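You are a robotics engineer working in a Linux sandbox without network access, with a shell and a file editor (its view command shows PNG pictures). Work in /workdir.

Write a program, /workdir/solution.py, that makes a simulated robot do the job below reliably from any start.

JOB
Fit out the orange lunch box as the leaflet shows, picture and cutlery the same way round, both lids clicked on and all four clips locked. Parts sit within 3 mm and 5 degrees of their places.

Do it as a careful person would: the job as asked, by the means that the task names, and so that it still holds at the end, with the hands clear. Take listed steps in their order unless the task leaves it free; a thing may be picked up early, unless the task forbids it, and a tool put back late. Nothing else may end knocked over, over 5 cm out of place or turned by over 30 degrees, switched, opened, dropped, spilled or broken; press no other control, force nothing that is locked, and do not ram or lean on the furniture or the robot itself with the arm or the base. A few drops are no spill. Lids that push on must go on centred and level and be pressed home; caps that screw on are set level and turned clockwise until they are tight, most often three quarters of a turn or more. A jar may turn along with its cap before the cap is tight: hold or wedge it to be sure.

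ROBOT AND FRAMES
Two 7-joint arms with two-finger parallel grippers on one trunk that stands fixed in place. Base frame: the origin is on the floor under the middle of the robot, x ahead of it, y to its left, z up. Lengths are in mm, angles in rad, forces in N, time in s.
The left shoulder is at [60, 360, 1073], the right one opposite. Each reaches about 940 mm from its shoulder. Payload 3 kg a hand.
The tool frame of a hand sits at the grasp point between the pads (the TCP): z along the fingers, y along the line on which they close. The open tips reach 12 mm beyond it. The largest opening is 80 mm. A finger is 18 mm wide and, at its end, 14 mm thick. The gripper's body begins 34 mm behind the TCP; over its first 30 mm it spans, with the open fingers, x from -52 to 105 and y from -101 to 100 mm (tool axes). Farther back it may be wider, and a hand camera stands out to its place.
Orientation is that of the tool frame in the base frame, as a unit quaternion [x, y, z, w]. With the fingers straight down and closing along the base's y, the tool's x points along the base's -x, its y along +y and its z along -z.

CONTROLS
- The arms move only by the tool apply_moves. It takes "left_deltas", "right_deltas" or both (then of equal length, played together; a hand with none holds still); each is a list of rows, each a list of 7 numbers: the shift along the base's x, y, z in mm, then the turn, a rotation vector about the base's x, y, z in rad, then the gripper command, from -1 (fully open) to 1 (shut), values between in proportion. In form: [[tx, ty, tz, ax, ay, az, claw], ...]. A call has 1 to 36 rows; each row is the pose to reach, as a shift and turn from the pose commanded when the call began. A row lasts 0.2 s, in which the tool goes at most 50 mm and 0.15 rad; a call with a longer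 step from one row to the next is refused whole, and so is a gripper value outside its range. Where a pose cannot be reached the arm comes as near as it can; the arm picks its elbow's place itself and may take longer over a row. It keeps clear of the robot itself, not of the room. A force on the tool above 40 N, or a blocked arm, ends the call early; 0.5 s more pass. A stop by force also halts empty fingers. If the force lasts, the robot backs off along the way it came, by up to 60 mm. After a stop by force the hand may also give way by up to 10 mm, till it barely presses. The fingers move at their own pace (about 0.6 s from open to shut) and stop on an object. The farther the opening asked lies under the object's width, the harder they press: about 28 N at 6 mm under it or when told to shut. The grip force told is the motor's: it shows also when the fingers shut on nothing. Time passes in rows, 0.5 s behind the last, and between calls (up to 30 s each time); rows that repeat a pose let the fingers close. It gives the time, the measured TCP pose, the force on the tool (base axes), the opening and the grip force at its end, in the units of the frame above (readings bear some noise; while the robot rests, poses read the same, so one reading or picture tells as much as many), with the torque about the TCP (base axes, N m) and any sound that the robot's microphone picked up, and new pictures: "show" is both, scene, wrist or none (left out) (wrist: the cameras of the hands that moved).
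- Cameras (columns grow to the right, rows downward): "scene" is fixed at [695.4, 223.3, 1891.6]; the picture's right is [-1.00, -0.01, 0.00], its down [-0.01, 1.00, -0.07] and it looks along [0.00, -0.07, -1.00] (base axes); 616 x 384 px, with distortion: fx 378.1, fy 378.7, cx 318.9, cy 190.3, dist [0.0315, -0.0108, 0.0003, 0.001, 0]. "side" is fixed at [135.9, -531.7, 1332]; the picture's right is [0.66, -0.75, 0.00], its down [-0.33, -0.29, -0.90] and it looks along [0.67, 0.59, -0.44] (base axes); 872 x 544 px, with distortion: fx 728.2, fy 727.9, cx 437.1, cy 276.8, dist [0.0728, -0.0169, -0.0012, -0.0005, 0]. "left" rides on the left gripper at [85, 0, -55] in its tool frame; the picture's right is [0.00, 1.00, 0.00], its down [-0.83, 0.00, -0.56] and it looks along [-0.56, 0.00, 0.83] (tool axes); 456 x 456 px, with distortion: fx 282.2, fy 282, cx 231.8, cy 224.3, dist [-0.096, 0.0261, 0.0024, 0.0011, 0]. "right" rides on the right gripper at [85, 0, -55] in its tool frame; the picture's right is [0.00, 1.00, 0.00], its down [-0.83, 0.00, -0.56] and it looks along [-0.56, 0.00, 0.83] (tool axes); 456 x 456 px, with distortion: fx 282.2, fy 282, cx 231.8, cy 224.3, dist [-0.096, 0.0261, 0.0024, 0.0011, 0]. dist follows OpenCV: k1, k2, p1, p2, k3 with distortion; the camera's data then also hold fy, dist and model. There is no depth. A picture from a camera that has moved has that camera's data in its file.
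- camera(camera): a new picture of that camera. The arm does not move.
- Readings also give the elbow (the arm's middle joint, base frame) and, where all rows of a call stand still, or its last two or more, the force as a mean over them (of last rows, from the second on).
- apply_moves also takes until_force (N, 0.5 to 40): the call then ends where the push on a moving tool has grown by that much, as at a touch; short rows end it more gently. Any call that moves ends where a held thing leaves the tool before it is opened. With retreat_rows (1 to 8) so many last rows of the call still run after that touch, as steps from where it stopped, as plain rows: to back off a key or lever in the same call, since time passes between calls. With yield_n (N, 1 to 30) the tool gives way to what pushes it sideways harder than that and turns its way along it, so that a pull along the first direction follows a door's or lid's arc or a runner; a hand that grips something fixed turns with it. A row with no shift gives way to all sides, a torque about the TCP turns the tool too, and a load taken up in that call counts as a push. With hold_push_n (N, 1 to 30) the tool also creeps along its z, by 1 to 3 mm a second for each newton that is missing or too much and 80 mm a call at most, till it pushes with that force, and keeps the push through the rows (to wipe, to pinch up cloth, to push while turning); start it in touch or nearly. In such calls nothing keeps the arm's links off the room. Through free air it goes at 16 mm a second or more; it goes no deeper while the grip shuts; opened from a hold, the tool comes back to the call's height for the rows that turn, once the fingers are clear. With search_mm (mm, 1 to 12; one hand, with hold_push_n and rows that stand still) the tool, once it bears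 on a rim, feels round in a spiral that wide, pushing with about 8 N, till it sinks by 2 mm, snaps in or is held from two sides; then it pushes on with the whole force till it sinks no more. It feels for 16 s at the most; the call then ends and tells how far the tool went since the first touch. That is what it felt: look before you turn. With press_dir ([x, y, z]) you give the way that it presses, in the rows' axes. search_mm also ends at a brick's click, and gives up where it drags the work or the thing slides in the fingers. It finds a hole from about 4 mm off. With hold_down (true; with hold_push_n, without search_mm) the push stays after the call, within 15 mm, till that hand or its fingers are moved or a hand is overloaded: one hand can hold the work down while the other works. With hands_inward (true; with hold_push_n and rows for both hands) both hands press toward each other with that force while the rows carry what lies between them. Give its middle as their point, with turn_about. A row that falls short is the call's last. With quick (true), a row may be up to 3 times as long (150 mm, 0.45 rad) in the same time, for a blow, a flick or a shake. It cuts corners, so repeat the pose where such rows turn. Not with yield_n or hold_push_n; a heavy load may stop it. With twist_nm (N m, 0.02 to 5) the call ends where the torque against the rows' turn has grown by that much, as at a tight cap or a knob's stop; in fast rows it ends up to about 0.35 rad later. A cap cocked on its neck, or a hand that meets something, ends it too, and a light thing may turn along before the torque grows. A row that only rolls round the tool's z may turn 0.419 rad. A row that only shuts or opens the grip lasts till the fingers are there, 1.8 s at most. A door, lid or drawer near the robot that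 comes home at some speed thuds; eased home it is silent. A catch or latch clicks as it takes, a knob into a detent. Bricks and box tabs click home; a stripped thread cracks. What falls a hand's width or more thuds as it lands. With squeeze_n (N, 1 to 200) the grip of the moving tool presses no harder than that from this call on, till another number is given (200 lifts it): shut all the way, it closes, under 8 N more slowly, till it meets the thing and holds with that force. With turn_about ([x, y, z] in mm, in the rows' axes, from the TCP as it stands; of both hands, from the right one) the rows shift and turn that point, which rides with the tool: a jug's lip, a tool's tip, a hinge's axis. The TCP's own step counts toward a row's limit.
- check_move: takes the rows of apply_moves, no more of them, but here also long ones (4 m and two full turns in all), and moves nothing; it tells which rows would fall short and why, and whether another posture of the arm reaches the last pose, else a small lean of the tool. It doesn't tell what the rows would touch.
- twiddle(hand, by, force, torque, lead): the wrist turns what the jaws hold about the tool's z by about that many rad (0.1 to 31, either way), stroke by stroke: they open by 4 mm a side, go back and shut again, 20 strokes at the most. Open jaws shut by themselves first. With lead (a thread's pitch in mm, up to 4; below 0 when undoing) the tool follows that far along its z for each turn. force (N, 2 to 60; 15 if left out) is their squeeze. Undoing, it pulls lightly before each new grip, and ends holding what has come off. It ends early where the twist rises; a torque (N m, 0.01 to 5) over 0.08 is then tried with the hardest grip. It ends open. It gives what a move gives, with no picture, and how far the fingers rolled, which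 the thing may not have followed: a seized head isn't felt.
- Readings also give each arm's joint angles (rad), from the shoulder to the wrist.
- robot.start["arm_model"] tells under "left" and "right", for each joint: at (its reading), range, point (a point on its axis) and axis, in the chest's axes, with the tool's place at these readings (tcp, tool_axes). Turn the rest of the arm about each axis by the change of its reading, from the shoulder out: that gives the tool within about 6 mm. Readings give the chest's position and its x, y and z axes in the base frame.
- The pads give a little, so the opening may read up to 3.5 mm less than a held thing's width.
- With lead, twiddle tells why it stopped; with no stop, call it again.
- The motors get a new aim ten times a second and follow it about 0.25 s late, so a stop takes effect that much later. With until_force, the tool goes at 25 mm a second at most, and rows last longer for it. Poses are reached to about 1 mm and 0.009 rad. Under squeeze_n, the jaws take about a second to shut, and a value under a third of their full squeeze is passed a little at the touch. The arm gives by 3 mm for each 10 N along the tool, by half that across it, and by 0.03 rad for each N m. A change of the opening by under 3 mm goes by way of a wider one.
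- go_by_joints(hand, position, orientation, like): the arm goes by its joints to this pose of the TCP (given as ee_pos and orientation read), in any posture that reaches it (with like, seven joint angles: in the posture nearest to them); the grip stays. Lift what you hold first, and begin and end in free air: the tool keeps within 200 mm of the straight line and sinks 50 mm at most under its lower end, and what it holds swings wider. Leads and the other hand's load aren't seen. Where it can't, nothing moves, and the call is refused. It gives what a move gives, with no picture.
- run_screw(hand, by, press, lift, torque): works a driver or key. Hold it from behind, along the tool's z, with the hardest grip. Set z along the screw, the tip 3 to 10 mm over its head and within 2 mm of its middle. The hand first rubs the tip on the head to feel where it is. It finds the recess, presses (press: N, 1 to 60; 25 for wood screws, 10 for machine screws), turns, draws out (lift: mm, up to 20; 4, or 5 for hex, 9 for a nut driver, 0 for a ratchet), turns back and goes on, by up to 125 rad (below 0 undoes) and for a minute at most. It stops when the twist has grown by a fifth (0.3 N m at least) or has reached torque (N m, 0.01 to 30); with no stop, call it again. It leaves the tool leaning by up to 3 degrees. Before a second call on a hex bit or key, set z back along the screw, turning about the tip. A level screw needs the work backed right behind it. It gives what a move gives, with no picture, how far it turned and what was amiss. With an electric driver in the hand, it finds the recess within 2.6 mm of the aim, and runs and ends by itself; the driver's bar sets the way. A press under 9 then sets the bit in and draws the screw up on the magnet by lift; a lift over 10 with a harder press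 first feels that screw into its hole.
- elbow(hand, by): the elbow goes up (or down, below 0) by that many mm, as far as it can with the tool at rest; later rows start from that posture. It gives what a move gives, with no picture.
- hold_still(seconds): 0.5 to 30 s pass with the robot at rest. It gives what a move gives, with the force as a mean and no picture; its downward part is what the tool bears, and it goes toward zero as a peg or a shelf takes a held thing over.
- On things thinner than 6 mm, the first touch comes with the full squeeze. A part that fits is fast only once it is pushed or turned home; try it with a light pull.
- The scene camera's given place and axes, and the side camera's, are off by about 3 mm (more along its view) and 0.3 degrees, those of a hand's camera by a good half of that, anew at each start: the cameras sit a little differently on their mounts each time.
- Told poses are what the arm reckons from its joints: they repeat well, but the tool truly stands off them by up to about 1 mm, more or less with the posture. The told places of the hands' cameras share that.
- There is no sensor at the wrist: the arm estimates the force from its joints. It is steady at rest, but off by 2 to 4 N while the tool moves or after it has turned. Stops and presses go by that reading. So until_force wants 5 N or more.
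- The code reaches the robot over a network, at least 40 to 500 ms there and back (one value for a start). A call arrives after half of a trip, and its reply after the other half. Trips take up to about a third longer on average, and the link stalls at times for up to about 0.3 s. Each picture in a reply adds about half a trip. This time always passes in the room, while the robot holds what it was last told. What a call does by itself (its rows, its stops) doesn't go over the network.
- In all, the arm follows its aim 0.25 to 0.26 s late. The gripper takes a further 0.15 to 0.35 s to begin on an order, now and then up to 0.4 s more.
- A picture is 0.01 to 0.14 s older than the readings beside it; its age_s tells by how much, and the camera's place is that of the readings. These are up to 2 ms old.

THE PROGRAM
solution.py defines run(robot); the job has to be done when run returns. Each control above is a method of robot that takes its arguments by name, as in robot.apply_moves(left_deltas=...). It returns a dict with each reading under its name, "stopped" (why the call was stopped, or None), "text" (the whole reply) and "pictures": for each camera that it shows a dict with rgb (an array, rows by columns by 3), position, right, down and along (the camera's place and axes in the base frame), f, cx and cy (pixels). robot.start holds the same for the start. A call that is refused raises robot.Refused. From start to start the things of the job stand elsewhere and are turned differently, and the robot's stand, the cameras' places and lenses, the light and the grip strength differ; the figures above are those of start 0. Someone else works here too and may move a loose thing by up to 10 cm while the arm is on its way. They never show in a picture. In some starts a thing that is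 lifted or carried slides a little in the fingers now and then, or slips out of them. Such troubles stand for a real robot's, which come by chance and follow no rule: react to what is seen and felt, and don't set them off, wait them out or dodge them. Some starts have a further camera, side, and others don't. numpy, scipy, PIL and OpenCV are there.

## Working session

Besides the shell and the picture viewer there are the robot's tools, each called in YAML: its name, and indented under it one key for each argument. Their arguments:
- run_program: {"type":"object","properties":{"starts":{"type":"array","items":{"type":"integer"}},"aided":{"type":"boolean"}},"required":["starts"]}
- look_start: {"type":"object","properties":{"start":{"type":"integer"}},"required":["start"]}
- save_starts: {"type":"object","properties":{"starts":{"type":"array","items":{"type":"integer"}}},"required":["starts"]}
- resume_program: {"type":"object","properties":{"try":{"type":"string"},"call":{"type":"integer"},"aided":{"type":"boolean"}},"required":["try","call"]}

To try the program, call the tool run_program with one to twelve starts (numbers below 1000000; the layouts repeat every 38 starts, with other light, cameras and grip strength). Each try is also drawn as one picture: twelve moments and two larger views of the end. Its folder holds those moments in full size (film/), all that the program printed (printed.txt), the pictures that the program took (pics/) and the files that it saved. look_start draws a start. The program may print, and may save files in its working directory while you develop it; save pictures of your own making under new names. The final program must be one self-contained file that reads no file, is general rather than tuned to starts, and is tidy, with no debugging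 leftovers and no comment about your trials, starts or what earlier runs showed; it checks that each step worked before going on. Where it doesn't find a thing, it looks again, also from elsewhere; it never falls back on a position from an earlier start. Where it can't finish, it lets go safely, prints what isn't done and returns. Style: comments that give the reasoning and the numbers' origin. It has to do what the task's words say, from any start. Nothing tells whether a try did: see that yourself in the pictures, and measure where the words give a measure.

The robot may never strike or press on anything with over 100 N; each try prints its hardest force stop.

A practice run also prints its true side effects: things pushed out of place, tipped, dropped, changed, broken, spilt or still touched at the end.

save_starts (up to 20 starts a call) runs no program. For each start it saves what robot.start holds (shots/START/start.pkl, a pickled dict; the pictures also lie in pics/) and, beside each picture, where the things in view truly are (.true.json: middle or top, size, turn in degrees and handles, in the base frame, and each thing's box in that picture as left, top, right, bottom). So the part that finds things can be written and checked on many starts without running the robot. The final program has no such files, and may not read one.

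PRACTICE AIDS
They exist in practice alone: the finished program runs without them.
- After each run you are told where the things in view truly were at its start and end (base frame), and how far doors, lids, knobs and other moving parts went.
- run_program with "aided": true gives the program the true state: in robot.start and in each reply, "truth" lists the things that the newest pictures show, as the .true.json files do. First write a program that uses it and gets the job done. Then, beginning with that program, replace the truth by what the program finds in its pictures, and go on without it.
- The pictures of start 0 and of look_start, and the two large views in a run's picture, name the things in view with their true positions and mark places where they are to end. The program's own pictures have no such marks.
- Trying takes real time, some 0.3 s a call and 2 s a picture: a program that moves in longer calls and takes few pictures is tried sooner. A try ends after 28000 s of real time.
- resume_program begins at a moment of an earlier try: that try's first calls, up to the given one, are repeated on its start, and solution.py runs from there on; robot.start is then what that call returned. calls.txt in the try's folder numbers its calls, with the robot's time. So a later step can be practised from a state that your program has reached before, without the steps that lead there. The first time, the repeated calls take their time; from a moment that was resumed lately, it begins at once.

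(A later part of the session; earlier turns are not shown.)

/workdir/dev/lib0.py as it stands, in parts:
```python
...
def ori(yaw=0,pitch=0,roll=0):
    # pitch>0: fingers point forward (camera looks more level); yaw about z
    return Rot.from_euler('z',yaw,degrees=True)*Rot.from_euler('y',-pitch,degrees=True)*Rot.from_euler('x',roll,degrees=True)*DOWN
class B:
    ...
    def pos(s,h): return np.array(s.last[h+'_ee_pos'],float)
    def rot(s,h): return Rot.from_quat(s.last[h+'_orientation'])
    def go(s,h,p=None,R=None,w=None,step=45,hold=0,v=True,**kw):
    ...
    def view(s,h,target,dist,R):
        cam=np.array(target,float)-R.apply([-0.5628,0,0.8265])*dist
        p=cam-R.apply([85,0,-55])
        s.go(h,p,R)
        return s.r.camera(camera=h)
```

View /workdir/dev/m1.png

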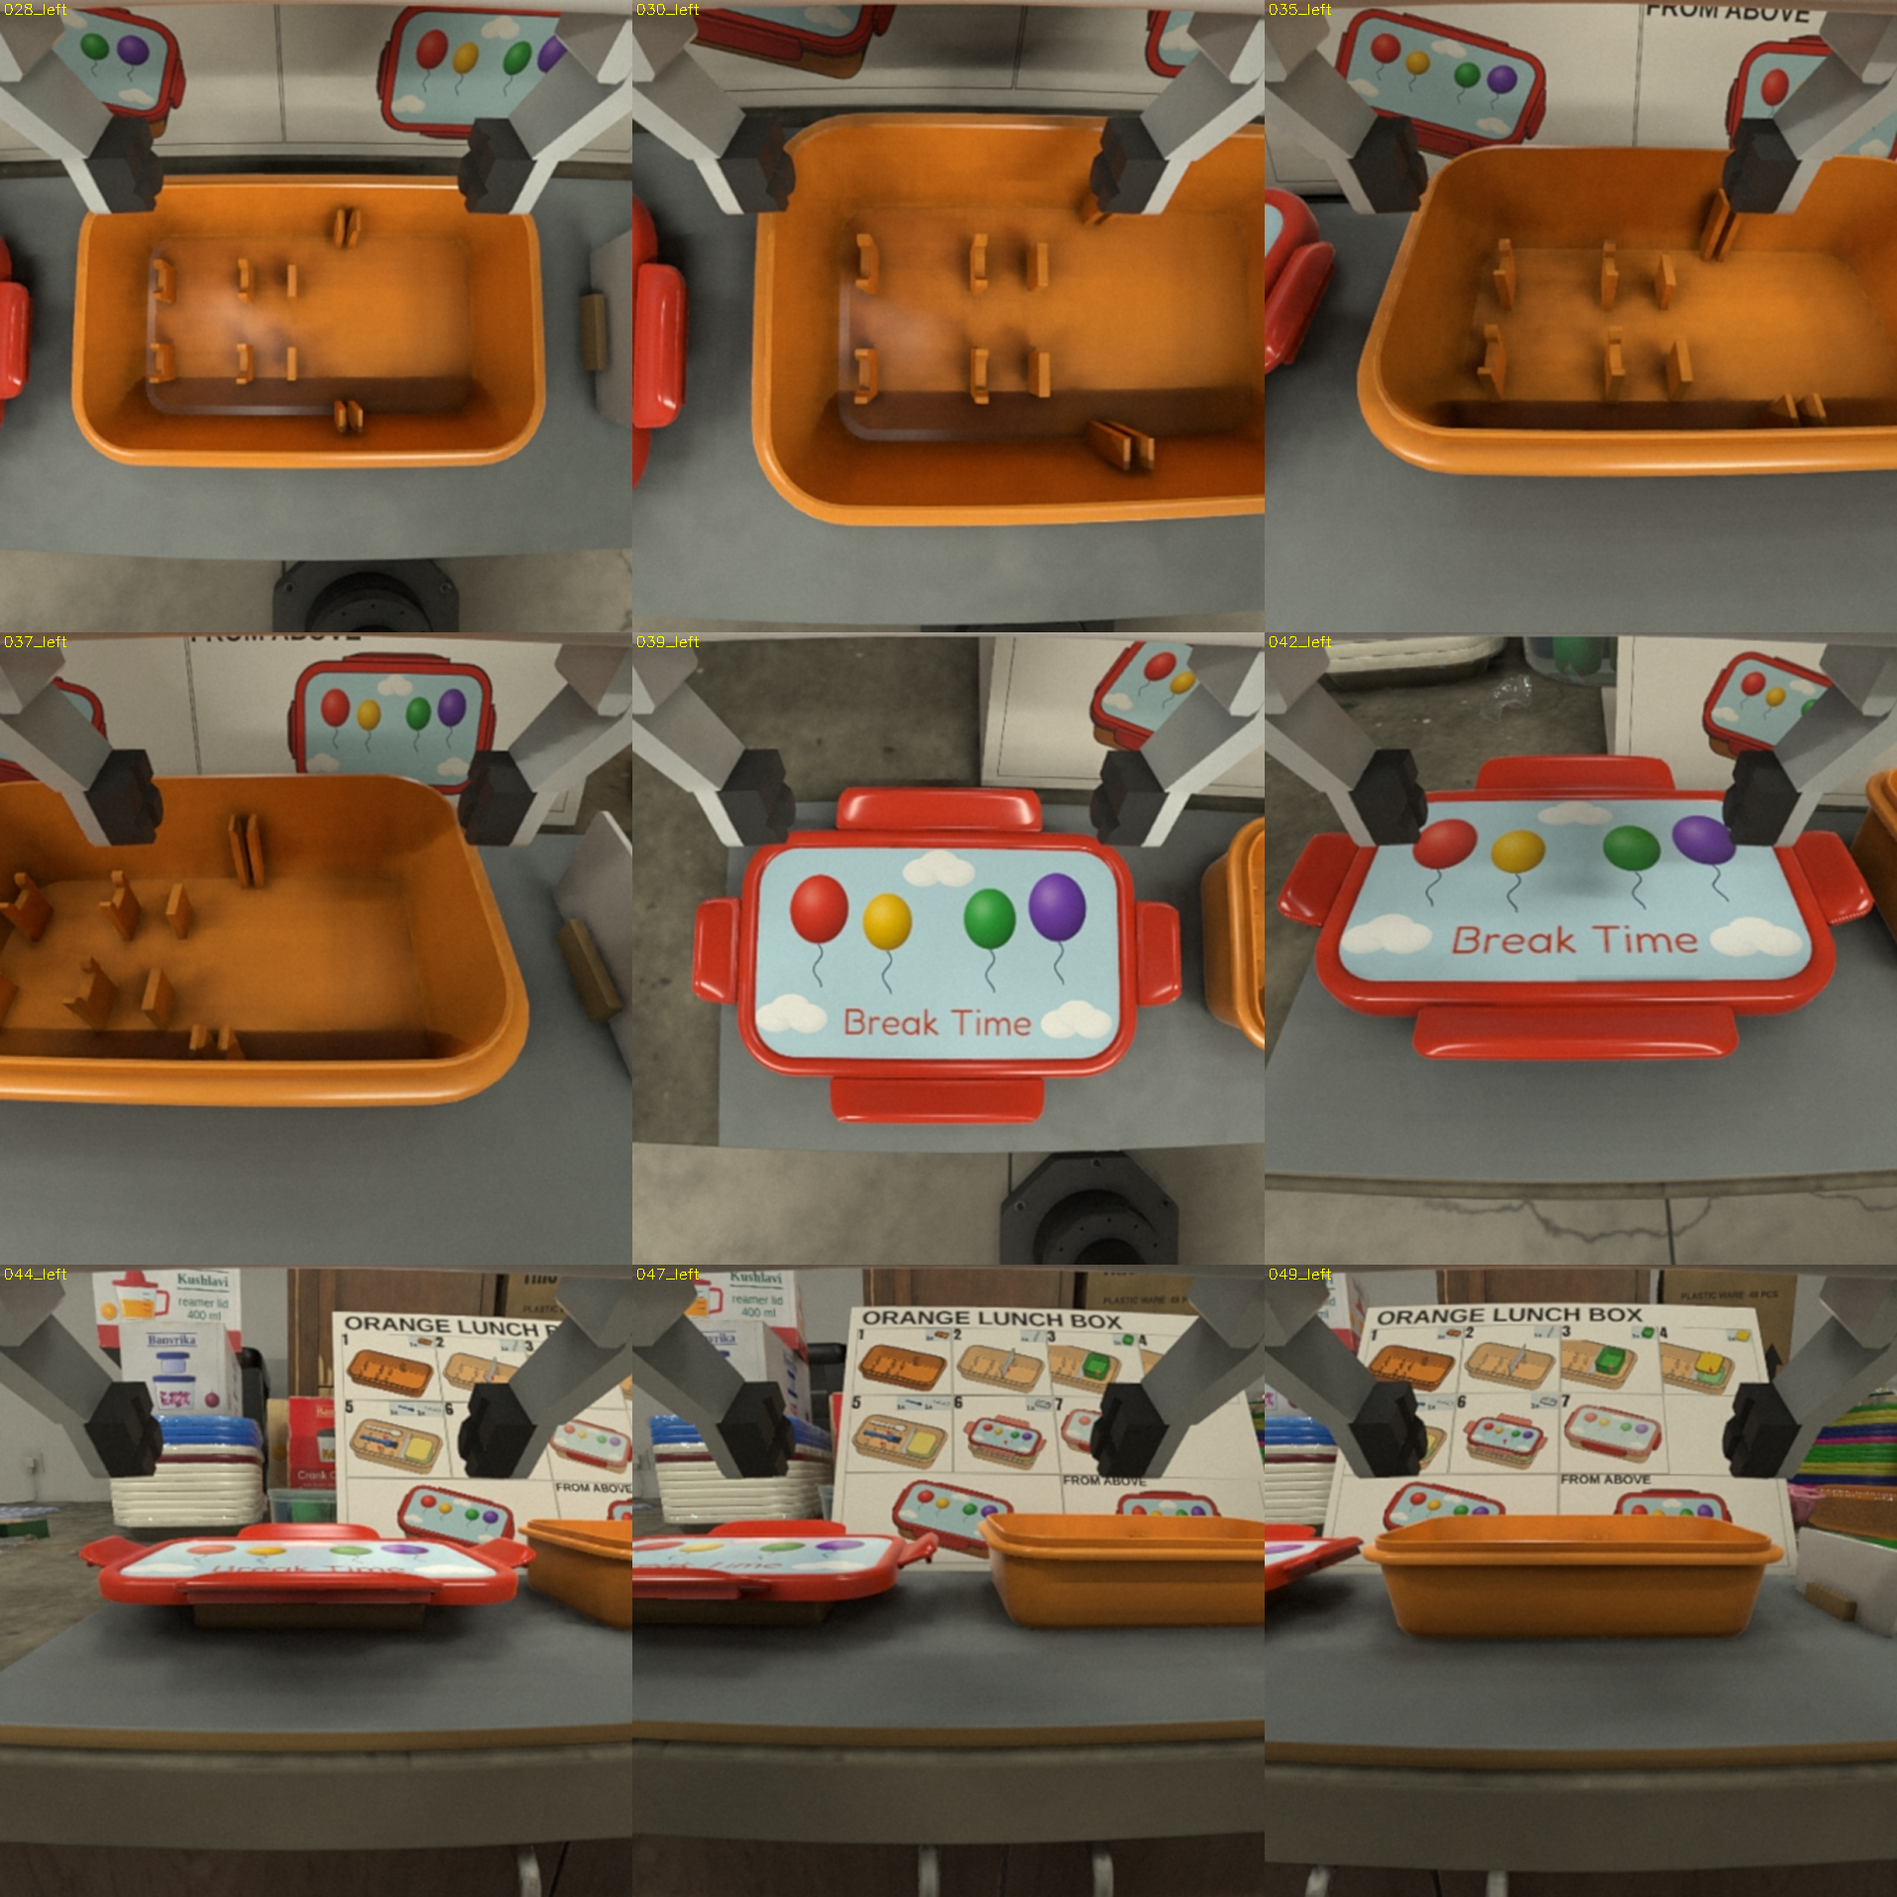

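View /workdir/dev/m.png

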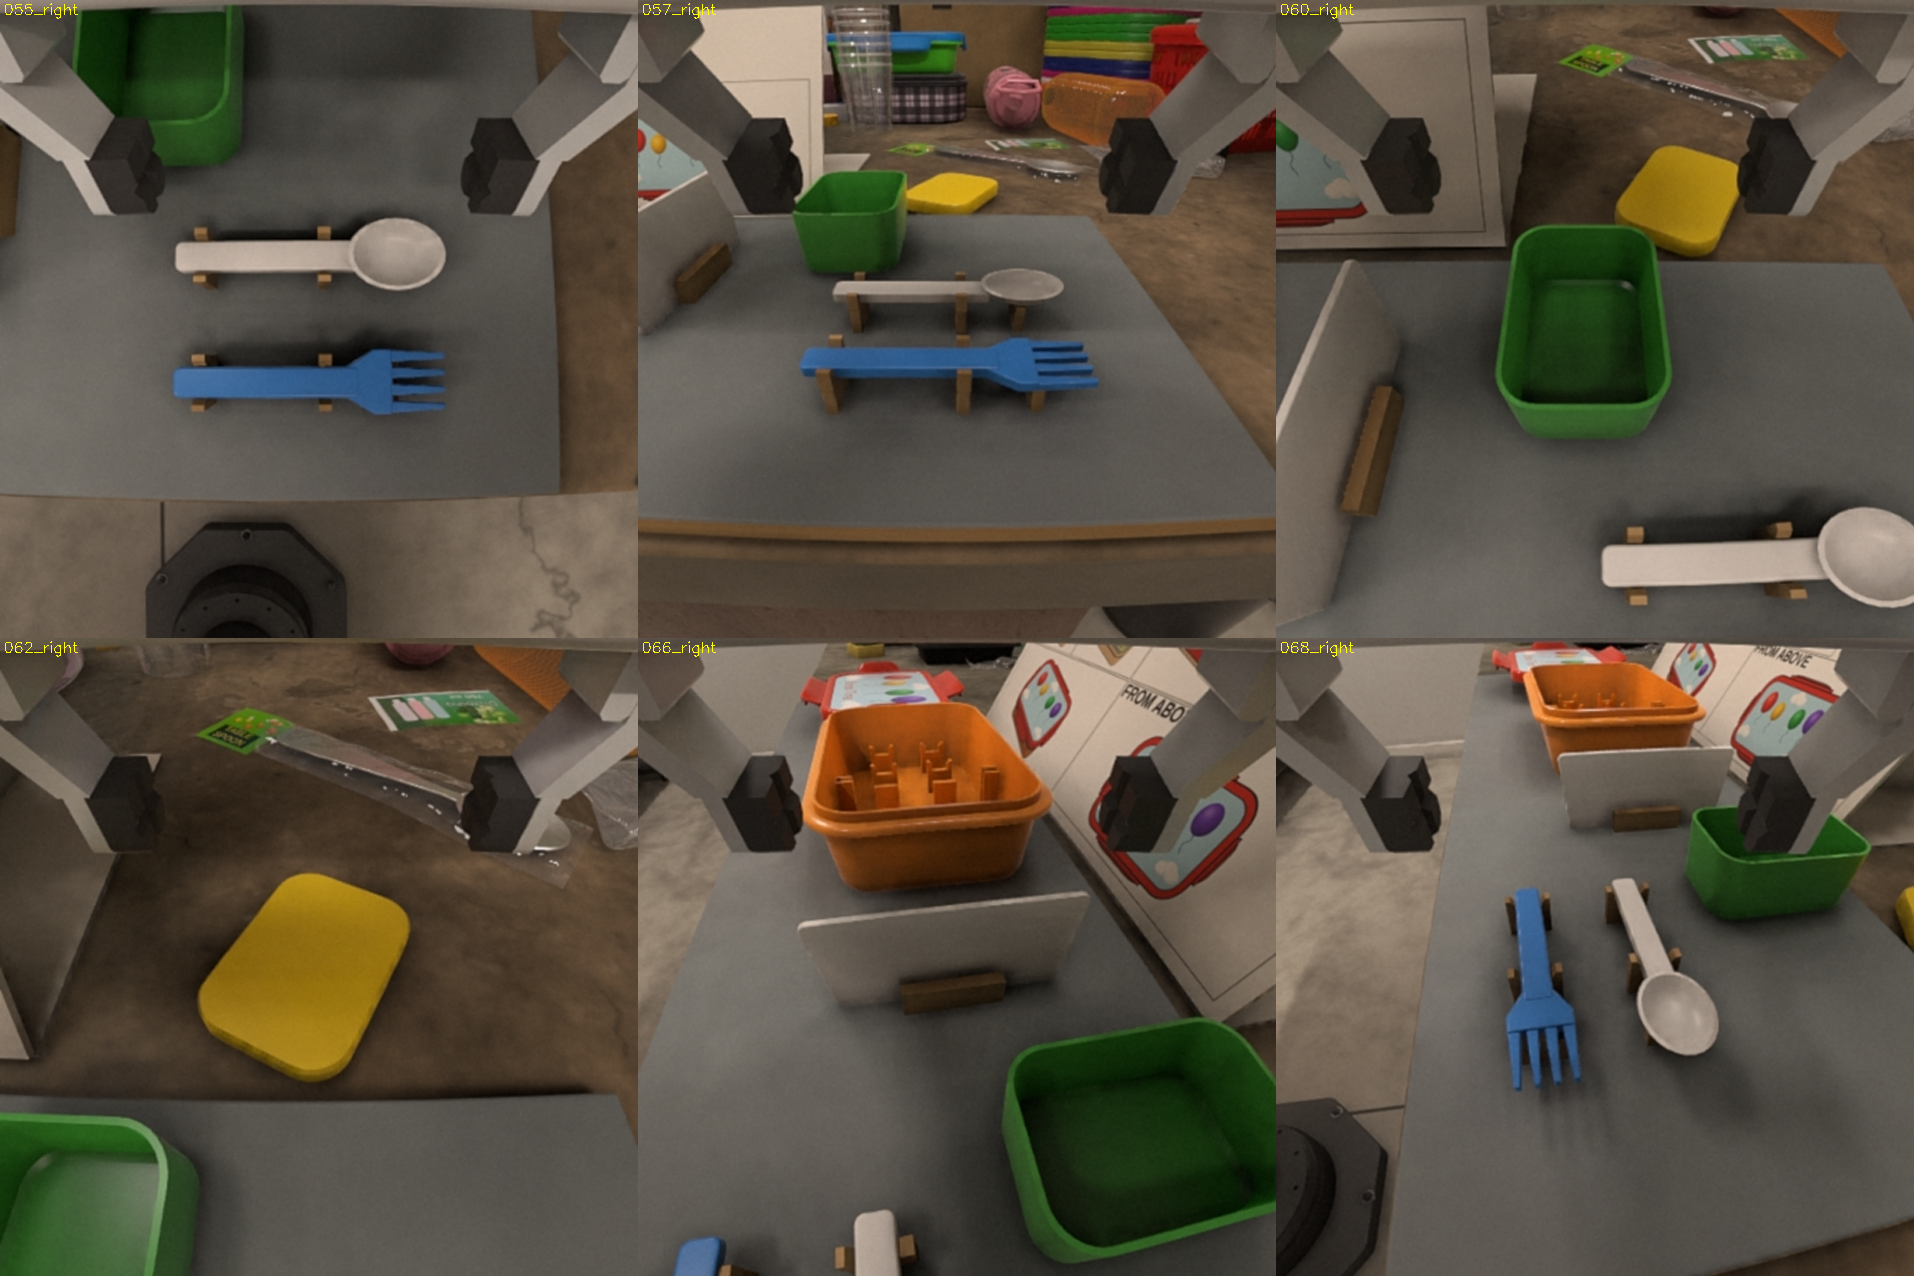

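View /workdir/runs/004_start10/film.png

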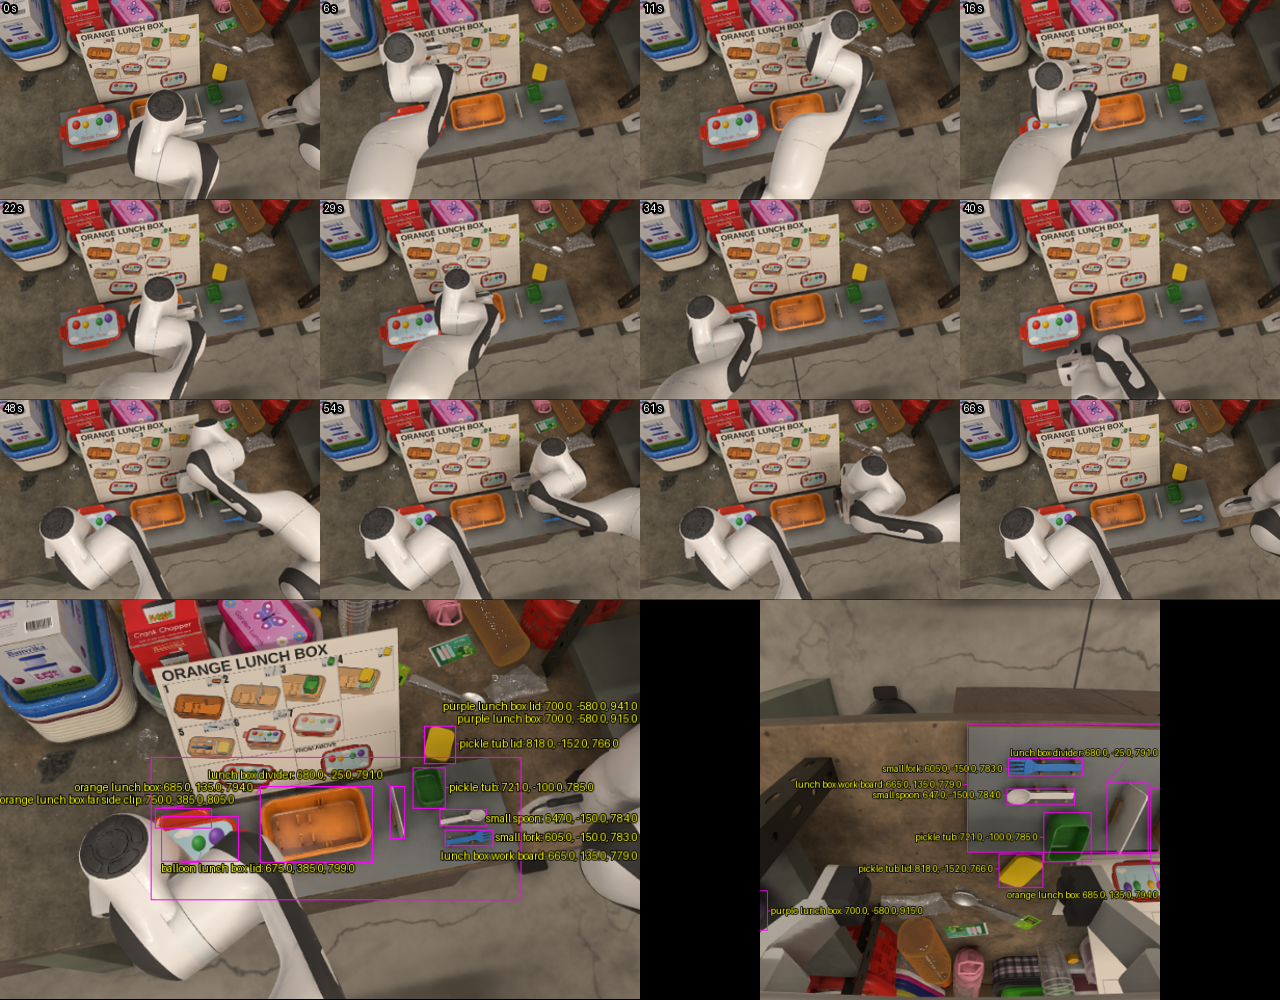

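```bash
cd /workdir; ls runs/004_start10/film runs/004_start10/pics | head -40 | tr '\n' ' '; head -5 runs/004_start10/calls.txt; cat runs/004_start10/pics/037_left.json; python3 -c "
import json,glob
ks=set()
for f in glob.glob('shots/*/pics/*.true.json'):
    j=json.load(open(f)); ks|=set(j)
    for t in j['things']: ks|=set(t)
print(ks)"
```

```text
runs/004_start10/film: 00_0s.png 01_6s.png 02_11s.png 03_16s.png 04_22s.png 05_29s.png 06_34s.png 07_40s.png 08_48s.png 09_54s.png 10_61s.png 11_66s.png  runs/004_start10/pics: 000_left.json 000_left.png 000_right.json 000_right.png 000_scene.json 000_scene.png 000_side.json 000_side.png 003_left.json 003_left.png 006_left.json 006_left.png 008_left.json 008_left.png 010_left.json 010_left.png 013_left.json 013_left.png 015_left.json 015_left.png 017_left.json 017_left.png 020_left.json 020_left.png 022_left.json 1 1.7 s apply_moves
2 3.1 s apply_moves
3 3.2 s camera
4 5.8 s apply_moves
5 5.9 s camera
{"position": [600.6, 90.9, 904.1], "right": [0.0035, 1.0, 0.0043], "down": [0.8294, -0.0053, 0.5587], "along": [0.5587, 0.0016, -0.8294], "f": 282.2, "cx": 231.8, "cy": 224.3, "fy": 282.0, "dist": [-0.096, 0.0261, 0.0024, 0.0011, 0], "model": "radial", "age_s": 0.025}{'moves', 'foot_top_z', 'shut_open', 'yaw', 'size', 'centre', 'now', 'time_s', 'top_z', 'name', 'things', 'pivot', 'box', 'corners', 'own_corners', 'tilt', 'axis', 'handles', 'lies_open'}
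```

```bash
cd /workdir/dev; cat > geo.py <<'E'
import numpy as np, cv2, json
class Pic:
    def __init__(s,f):
        if isinstance(f,str):
            j=json.load(open(f[:-4]+'.json')); s.im=cv2.imread(f)
        else:
            j=f; s.im=np.ascontiguousarray(f['rgb'][:,:,::-1])
        s.j=j; s.C=np.array(j['position'],float); s.R=np.array([j['right'],j['down'],j['along']],float)
        u,_,vt=np.linalg.svd(s.R); s.R=u@vt
        s.K=np.array([[j['f'],0,j['cx']],[0,j.get('fy',j['f']),j['cy']],[0,0,1]]); s.d=np.array(j.get('dist',[0]*5),float)
    def proj(s,P):
        P=np.asarray(P,float); q=(P-s.C)@s.R.T
        x=q[...,0]/q[...,2];y=q[...,1]/q[...,2]; r=x*x+y*y; k1,k2,p1,p2,k3=s.d
        g=1+k1*r+k2*r*r+k3*r**3
        return np.stack([(x*g+2*p1*x*y+p2*(r+2*x*x))*s.K[0,0]+s.K[0,2],(y*g+p1*(r+2*y*y)+2*p2*x*y)*s.K[1,1]+s.K[1,2]],-1)
    def ray(s,uv):
        n=cv2.undistortPoints(np.asarray(uv,float).reshape(-1,1,2),s.K,s.d).reshape(-1,2)
        return np.c_[n,np.ones(len(n))]@s.R
    def onz(s,uv,z):
        r=s.ray(uv); return s.C+r*((z-s.C[2])/r[:,2:])
    def plane(s,o,a,b,ra,rb,k=5,grid=10):
        """picture of plane o+a*u+b*v ; u to right, v up"""
        u=np.arange(ra[0],ra[1],1/k); v=np.arange(rb[1],rb[0],-1/k)
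        P=np.array(o,float)+u[None,:,None]*np.array(a,float)+v[:,None,None]*np.array(b,float)
        m=s.proj(P).astype(np.float32)
        im=cv2.remap(s.im,m[...,0],m[...,1],cv2.INTER_CUBIC)
        if grid:
            ov=im.copy()
            for g in range(int(np.ceil(ra[0]/grid))*grid,int(ra[1]),grid):
                x=int(round((g-ra[0])*k)); cv2.line(ov,(x,0),(x,im.shape[0]),(255,255,0),1)
            for g in range(int(np.ceil(rb[0]/grid))*grid,int(rb[1]),grid):
                y=int(round((rb[1]-g)*k)); cv2.line(ov,(0,y),(im.shape[1],y),(255,255,0),1)
            im=cv2.addWeighted(im,.7,ov,.3,0)
            for g in range(int(np.ceil(ra[0]/grid))*grid,int(ra[1]),grid):
                cv2.putText(im,str(g),(int((g-ra[0])*k)+1,10),0,.35,(255,255,255),1)
            for g in range(int(np.ceil(rb[0]/grid))*grid,int(rb[1]),grid):
                cv2.putText(im,str(g),(0,int((rb[1]-g)*k)-1),0,.35,(255,255,255),1)
        return im
    def top(s,o,ra,rb,k=5,grid=10):
        return s.plane(o,[0,-1,0],[1,0,0],ra,rb,k,grid)
E
python3 -c "
from geo import *
P='../runs/004_start10/pics/'
ims=[]
for n,z in [('028',819),('028',783),('030',783),('035',783)]:
    ims.append(Pic(P+n+'_left.png').top([685,135,z],(-108,108),(-68,68),4.4))
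cv2.imwrite('m.png',np.vstack([np.hstack(ims[:2]),np.hstack(ims[2:])]))
"
```

```text
(no output)
```

View /workdir/dev/m.png

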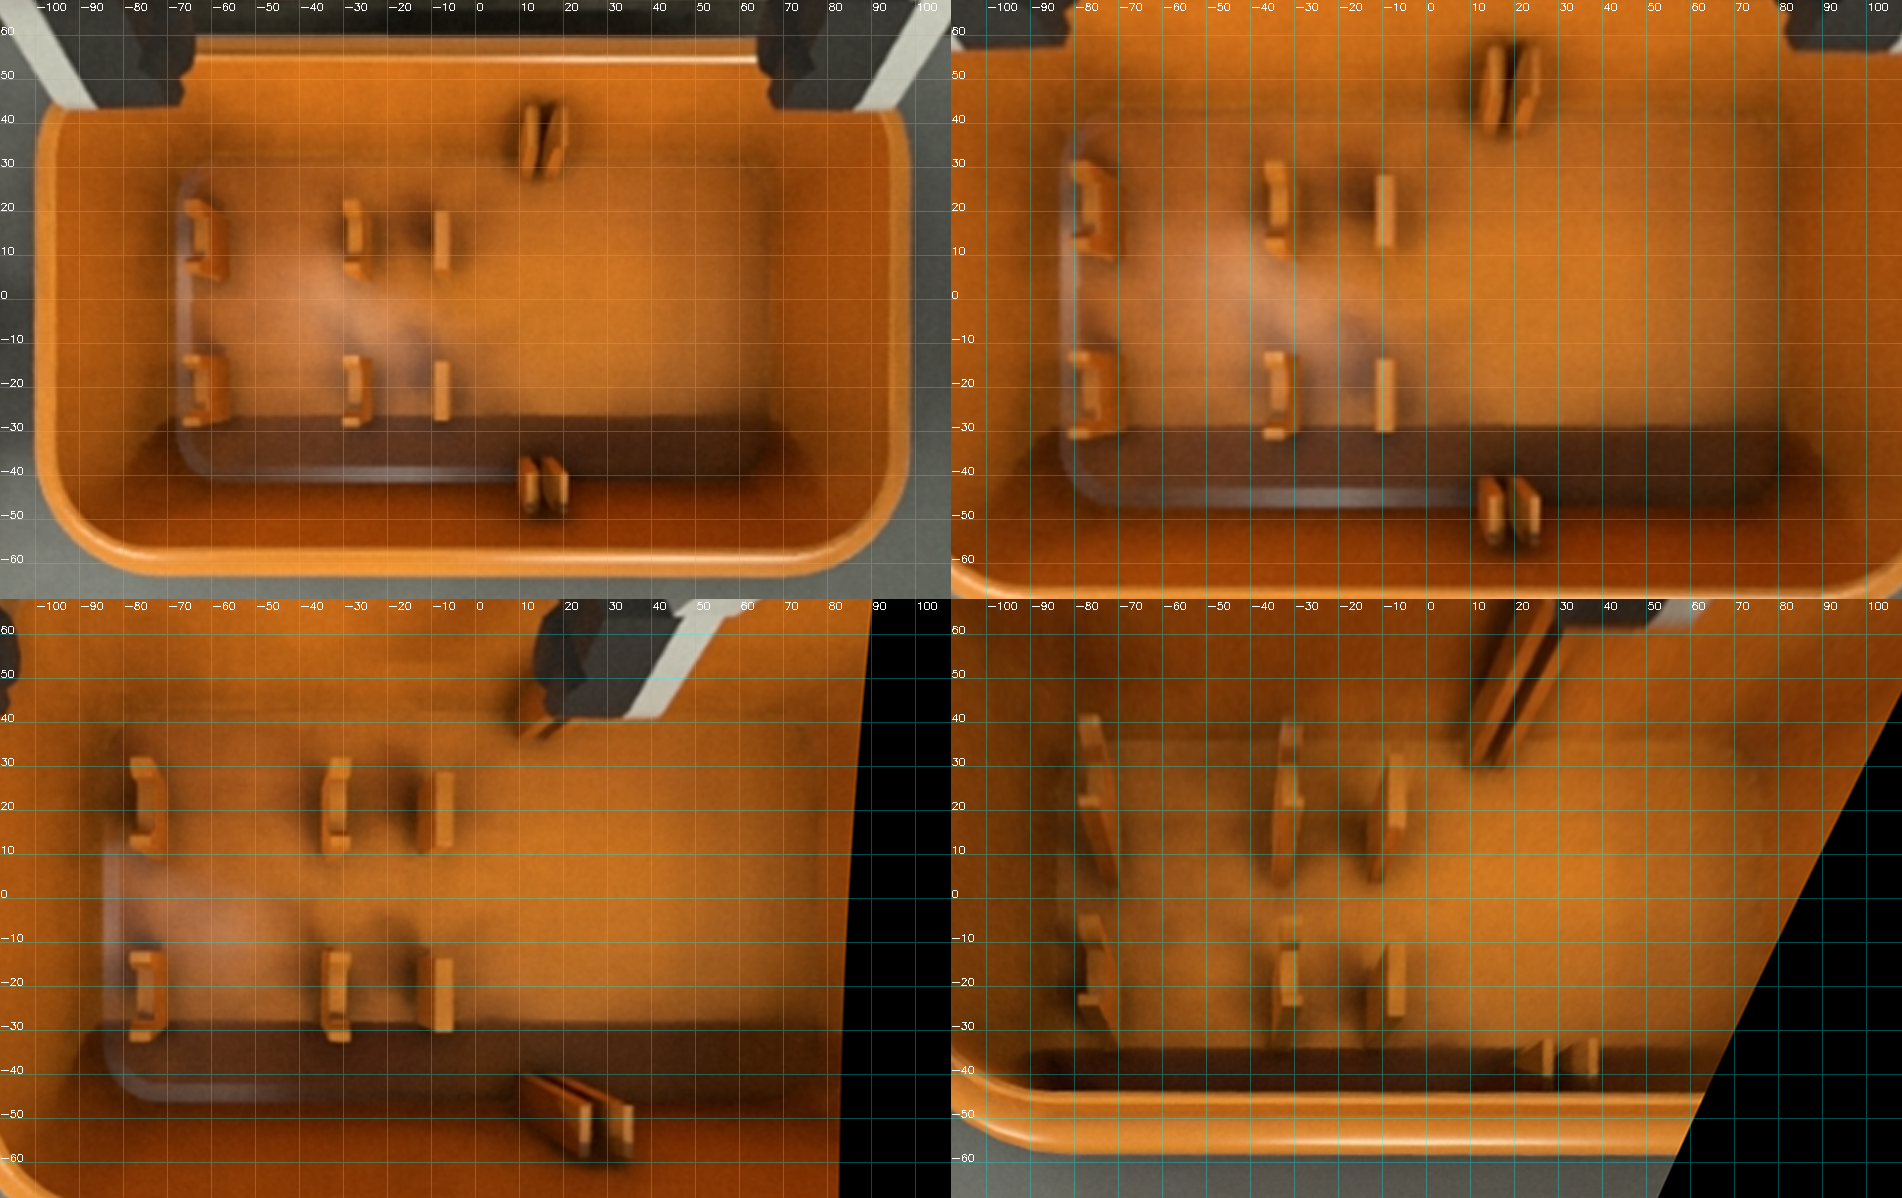

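```bash
cd /workdir/dev; cat > leaf.py <<'E'
from geo import *
from scipy.optimize import minimize
P='../runs/004_start10/pics/'
ps={n:Pic(P+n+'_left.png') for n in ['003','006','008','010','013','015','017','020']}
def pl(q):
    a=np.radians(q[1]); up=np.array([np.cos(a),0,np.sin(a)]); return np.array([q[0],149,920.]),up
def cost(q):
    o,up=pl(q); c=0
    for a,b,ra in [('006','008',(-140,-50)),('008','010',(-50,50)),('015','017',(-50,50))]:
        A=[cv2.cvtColor(ps[n].plane(o,[0,-1,0],up,ra,(-70,30),1.5,0),6).astype(np.float32) for n in (a,b)]
        A=[cv2.GaussianBlur(x,(0,0),1.5)-cv2.GaussianBlur(x,(0,0),12) for x in A]
        c-=np.corrcoef(A[0].ravel(),A[1].ravel())[0,1]
    return c
best=min(((cost([x,a]),x,a) for x in range(850,890,4) for a in range(55,70,4)))
r=minimize(cost,best[1:],method='Nelder-Mead'); print(r.x,r.fun)
o,up=pl(r.x)
ims=[]
for n,ra,rb in [('006',(-205,-100),(-15,65)),('008',(-105,0),(-15,65)),('010',(-3,102),(-15,65)),('013',(97,202),(-15,65)),('020',(-205,-100),(-100,-20)),('017',(-105,0),(-100,-20))]:
    im=ps[n].plane(o,[0,-1,0],up,ra,rb,9,0); im=np.clip(im*1.45,0,255).astype(np.uint8)
    cv2.imwrite('panel%d.png'%(len(ims)+1),im); ims.append(im)
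cv2.imwrite('m.png',np.vstack([np.hstack(ims[1:3]),np.hstack(ims[3:5])]))
E
python3 leaf.py
```

```text
[868.04026028  59.73936514] -2.6093494107770727
```

View /workdir/dev/m.png

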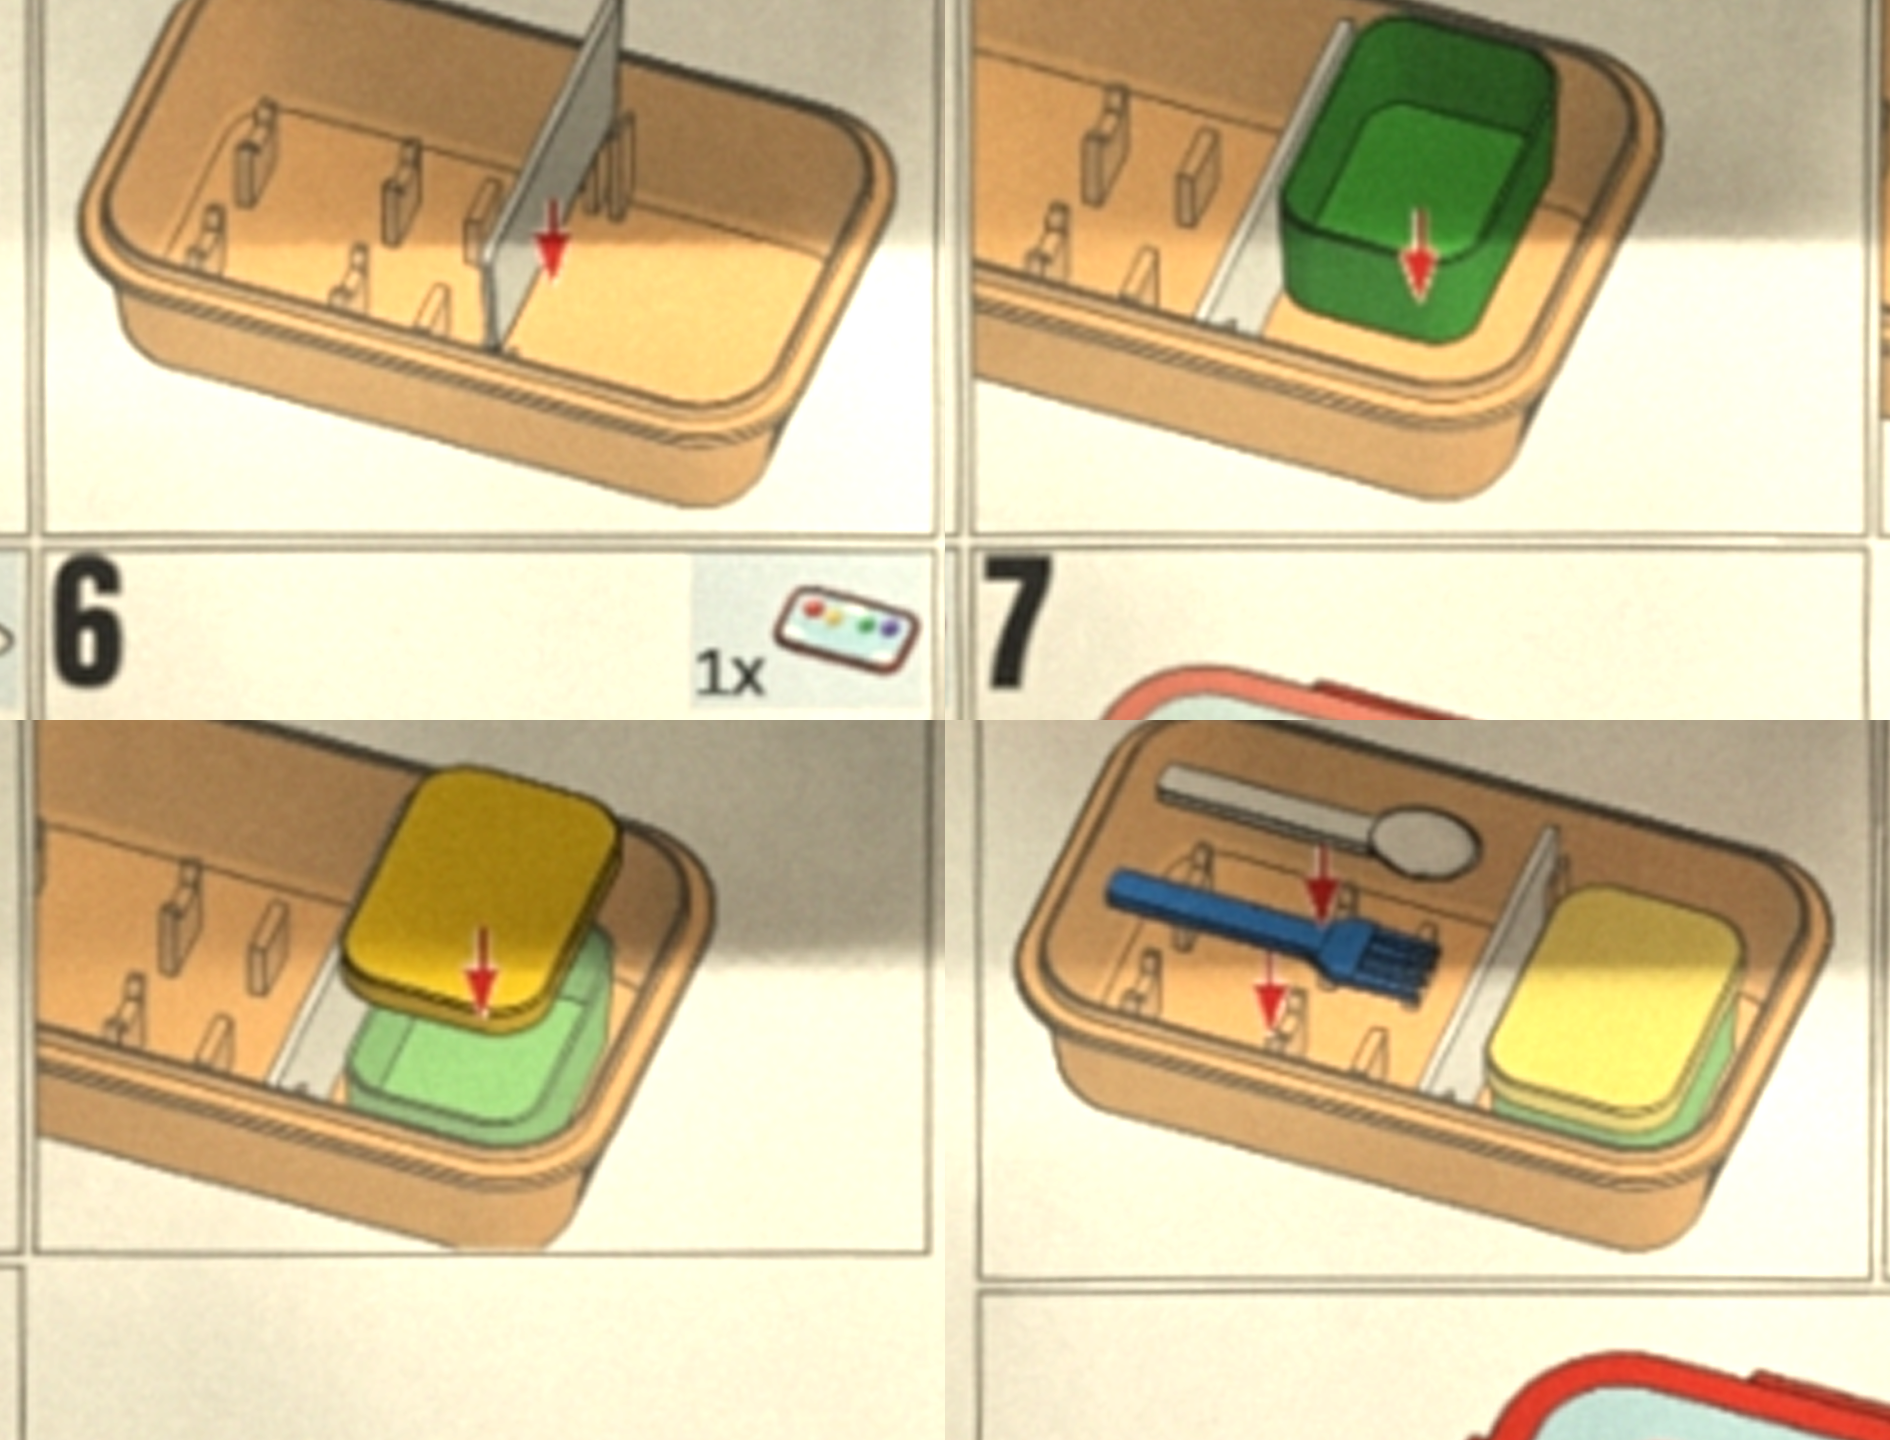

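```bash
cd /workdir; cat >> dev/lib0.py <<'E'
    def truth(s,*names,cam='side'):
        r=s.r.camera(camera=cam)
        T=r.get('truth',[])
        if isinstance(T,dict): T=T['things']
        out={}
        for t in T:
            out[t['name']]=t
            if any(t['name'].endswith(n) for n in names) and 'purple' not in t['name'] and 'pink' not in t['name']:
                print('   TRUE',t['name'][-16:],t['centre'],t.get('yaw'),t.get('tilt'),t.get('foot_top_z'),t.get('now',''))
        return out
def frame(z,y):
    z=np.array(z,float);z/=np.linalg.norm(z);y=np.array(y,float);y-=z*(y@z);y/=np.linalg.norm(y)
    return Rot.from_matrix(np.c_[np.cross(y,z),y,z])
E
cat dev/lib0.py > solution.py; cat >> solution.py <<'E'
def run(robot):
    b=B(robot)
    X,Y=685,135
    # photograph left gripper with the right camera
    b.go('left',[560,60,930],ori(-90),w=20,hold=3)
    R=Rot.from_euler('z',90,degrees=True)*ori(0,55.7)
    b.view('right',[560,60,930],260,R)
    b.go('left',[560,60,930],ori(0),w=20,hold=1)
    robot.camera(camera='right')
    b.go('left',[560,60,930],ori(-90),w=76,hold=3)
    b.view('right',[560,60,925],175,R)
    b.go('left',w=0,hold=3)
    robot.camera(camera='right')
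    b.go('right',[500,-300,1000],ori())
    # lid by near clip
    a=np.radians(20)
    z=np.array([np.cos(a),0,-np.sin(a)])
    piv=np.array([X-75,Y+250,801.])
    for sg in (1,-1):
        R=frame(z,[0,0,sg])
        d=piv-z*80-b.pos('left'); rv=(R*b.rot('left').inv()).as_rotvec()
        print(sg,R.apply([1,0,0]),robot.check_move(left_deltas=[[*map(float,d),*map(float,rv),0]])['text'])
    R=frame(z,[0,0,1])
    b.go('left',[500,385,950],ori(-90),w=30)
    b.go('left',piv-z*80+[0,0,60],R,w=30)
    b.go('left',piv-z*60,R,hold=1)
    b.truth('box lid','clip',cam='left')
    b.go('left',piv-z*17,R,until_force=8,step=10)
    b.truth('box lid','clip',cam='left')
    b.go('left',w=0,hold=3)
    b.truth('box lid','clip',cam='left')
    b.go('left',b.pos('left')+[0,0,15],step=5,hold=2)
    b.truth('box lid','clip',cam='left')
    b.go('left',b.pos('left')+[0,0,30],step=5,hold=2)
    b.truth('box lid','clip',cam='left')
    robot.hold_still(seconds=5)
    b.truth('box lid','clip',cam='side')
    print(b.last['left_joint angles'])
E
```

```text
(no output)
```

run_program:
  starts: [10]
  aided: true

```text
start 10: the program ran to its end; ended at 43 s after 27 calls; force stops 0; side effects: none; picture: runs/005_start10/film.png
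truly, at the start (base frame, mm): lunch box divider middle [680.0, -25.0, 791.0], turned -90.0 degrees; pickle tub middle [721.0, -100.0, 785.0], turned -90.0 degrees; small spoon middle [647.0, -150.0, 784.0], turned -90.0 degrees; small fork middle [605.0, -150.0, 783.0], turned -90.0 degrees; pickle tub lid middle [818.0, -152.0, 766.0], turned 62.0 degrees; balloon lunch box lid middle [675.0, 385.0, 799.0], turned -90.0 degrees; orange lunch box middle [685.0, 135.0, 794.0], turned -90.0 degrees; lunch box work board middle [665.0, 135.0, 779.0], turned -90.0 degrees; orange lunch box right end clip middle [675.0, 271.0, 805.0], turned to 110.0 degrees (shut 0.0, open 110.0); purple lunch box left end clip middle [695.0, -480.0, 932.0], turned to -0.0 degrees (shut 0.0, open 110.0); orange lunch box near side clip middle [600.0, 385.0, 805.0], turned to 110.0 degrees (shut 0.0, open 110.0); lunch box leaflet middle [879.0, 149.0, 893.0], turned -90.0 degrees; purple lunch box near side clip middle [635.0, -584.0, 932.0], turned to -0.0 degrees (shut 0.0, open 110.0); orange lunch box far side clip middle [750.0, 385.0, 805.0], turned to 110.0 degrees (shut 0.0, open 110.0); purple lunch box lid middle [700.0, -580.0, 941.0], turned -87.0 degrees; purple lunch box middle [700.0, -580.0, 915.0], turned -87.0 degrees
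truly, at the end (base frame, mm): lunch box divider middle [680.0, -25.0, 791.0], turned -90.0 degrees; pickle tub middle [721.0, -100.0, 785.0], turned -90.0 degrees; small spoon middle [647.0, -150.0, 784.0], turned -90.0 degrees; small fork middle [605.0, -150.0, 783.0], turned -90.0 degrees; pickle tub lid middle [818.0, -152.0, 766.0], turned 62.0 degrees; balloon lunch box lid middle [675.0, 385.0, 799.0], turned -90.0 degrees; orange lunch box near side clip middle [600.0, 385.0, 805.0], turned to 110.0 degrees (shut 0.0, open 110.0); orange lunch box left end clip middle [675.0, 498.0, 805.0], turned to 110.0 degrees (shut 0.0, open 110.0); orange lunch box right end clip middle [675.0, 271.0, 805.0], turned to 110.0 degrees (shut 0.0, open 110.0); orange lunch box far side clip middle [750.0, 385.0, 805.0], turned to 110.0 degrees (shut 0.0, open 110.0); purple lunch box left end clip middle [695.0, -480.0, 932.0], turned to -0.0 degrees (shut 0.0, open 110.0); lunch box work board middle [665.0, 135.0, 779.0], turned -90.0 degrees; purple lunch box near side clip middle [635.0, -584.0, 932.0], turned to -0.0 degrees (shut 0.0, open 110.0); orange lunch box middle [685.0, 135.0, 794.0], turned -90.0 degrees; purple lunch box lid middle [700.0, -580.0, 941.0], turned -87.0 degrees; purple lunch box middle [700.0, -580.0, 915.0], turned -87.0 degrees
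truly, parts that move: orange lunch box right end clip turns from 0 (shut) to 110 (open) degrees: 110 at the start, 110 to 110 on the way, 110 at the end; purple lunch box left end clip turns from 0 (shut) to 110 (open) degrees: -0 at the start, -0 to -0 on the way, -0 at the end; orange lunch box near side clip turns from 0 (shut) to 110 (open) degrees: 110 at the start, 110 to 110 on the way, 110 at the end; purple lunch box near side clip turns from 0 (shut) to 110 (open) degrees: -0 at the start, -0 to -0 on the way, -0 at the end; orange lunch box far side clip turns from 0 (shut) to 110 (open) degrees: 110 at the start, 110 to 110 on the way, 110 at the end; orange lunch box left end clip turns from 0 (shut) to 110 (open) degrees: 110 at the start, 110 to 110 on the way, 110 at the end
ft hand out of reach, approached as far as the arm can: row 1 (row 1: joint 2, 5 at its end (1 is at the shoulder); short by 7.0 mm and 0.017 rad)', "left joints allow a turn about the tool's z of: [3.316, -2.443]"]
   TRUE on lunch box lid [675.0, 385.0, 799.0] -90.0 0 [794.0, 804.0] 
   TRUE x near side clip [600.0, 385.0, 805.0] None None None 110.0
   TRUE ox left end clip [675.0, 498.0, 805.0] None None None 110.0
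   TRUE x right end clip [675.0, 271.0, 805.0] None None None 110.0
   TRUE ox far side clip [750.0, 385.0, 805.0] None None None 110.0
t 32.5 l aim None at [534.8 386.1 893.7] F [-0.2, 0.0, 0.1] T [-0.1, -0.14, 0.13] w 0.0 29.8 ["left joints allow a turn about the tool's z of: [3.316, -2.443]"]
   TRUE on lunch box lid [675.0, 385.0, 799.0] -90.0 0 [794.0, 804.0] 
   TRUE x near side clip [600.0, 385.0, 805.0] None None None 110.0
   TRUE ox left end clip [675.0, 498.0, 805.0] None None None 110.0
   TRUE x right end clip [675.0, 271.0, 805.0] None None None 110.0
   TRUE ox far side clip [750.0, 385.0, 805.0] None None None 110.0
t 34.2 l aim [534.8 386.1 908.7] at [534.4 385.9 908.7] F [-0.4, -0.4, -1.9] T [0.04, -0.29, 0.02] w 0.0 29.8 ["left joints allow a turn about the tool's z of: [3.84, -2.443]"]
   TRUE on lunch box lid [675.0, 385.0, 799.0] -90.0 0 [794.0, 804.0] 
   TRUE x near side clip [600.0, 385.0, 805.0] None None None 110.0
   TRUE ox left end clip [675.0, 498.0, 805.0] None None None 110.0
   TRUE x right end clip [675.0, 271.0, 805.0] None None None 110.0
   TRUE ox far side clip [750.0, 385.0, 805.0] None None None 110.0
t 36.6 l aim [534.4 385.9 938.7] at [534.3 386.2 938.8] F [0.4, 0.8, -2.1] T [-0.09, -0.24, -0.16] w 0.0 30.0 ["left joints allow a turn about the tool's z of: [4.189, -2.443]"]
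   TRUE on lunch box lid [675.0, 385.0, 799.0] -90.0 0 [794.0, 804.0] 
   TRUE x near side clip [600.0, 385.0, 805.0] None None None 110.0
   TRUE ox left end clip [675.0, 498.0, 805.0] None None None 110.0
   TRUE x right end clip [675.0, 271.0, 805.0] None None None 110.0
   TRUE ox far side clip [750.0, 385.0, 805.0] None None None 110.0
   TRUE on lunch box lid [675.0, 385.0, 799.0] -90.0 0 [794.0, 804.0] 
   TRUE x near side clip [600.0, 385.0, 805.0] None None None 110.0
   TRUE ox left end clip [675.0, 498.0, 805.0] None None None 110.0
   TRUE x right end clip [675.0, 271.0, 805.0] None None None 110.0
   TRUE ox far side clip [750.0, 385.0, 805.0] None None None 110.0
[1.208, -1.407, -1.731, 2.731, -2.71, 0.784, -0.218]
```

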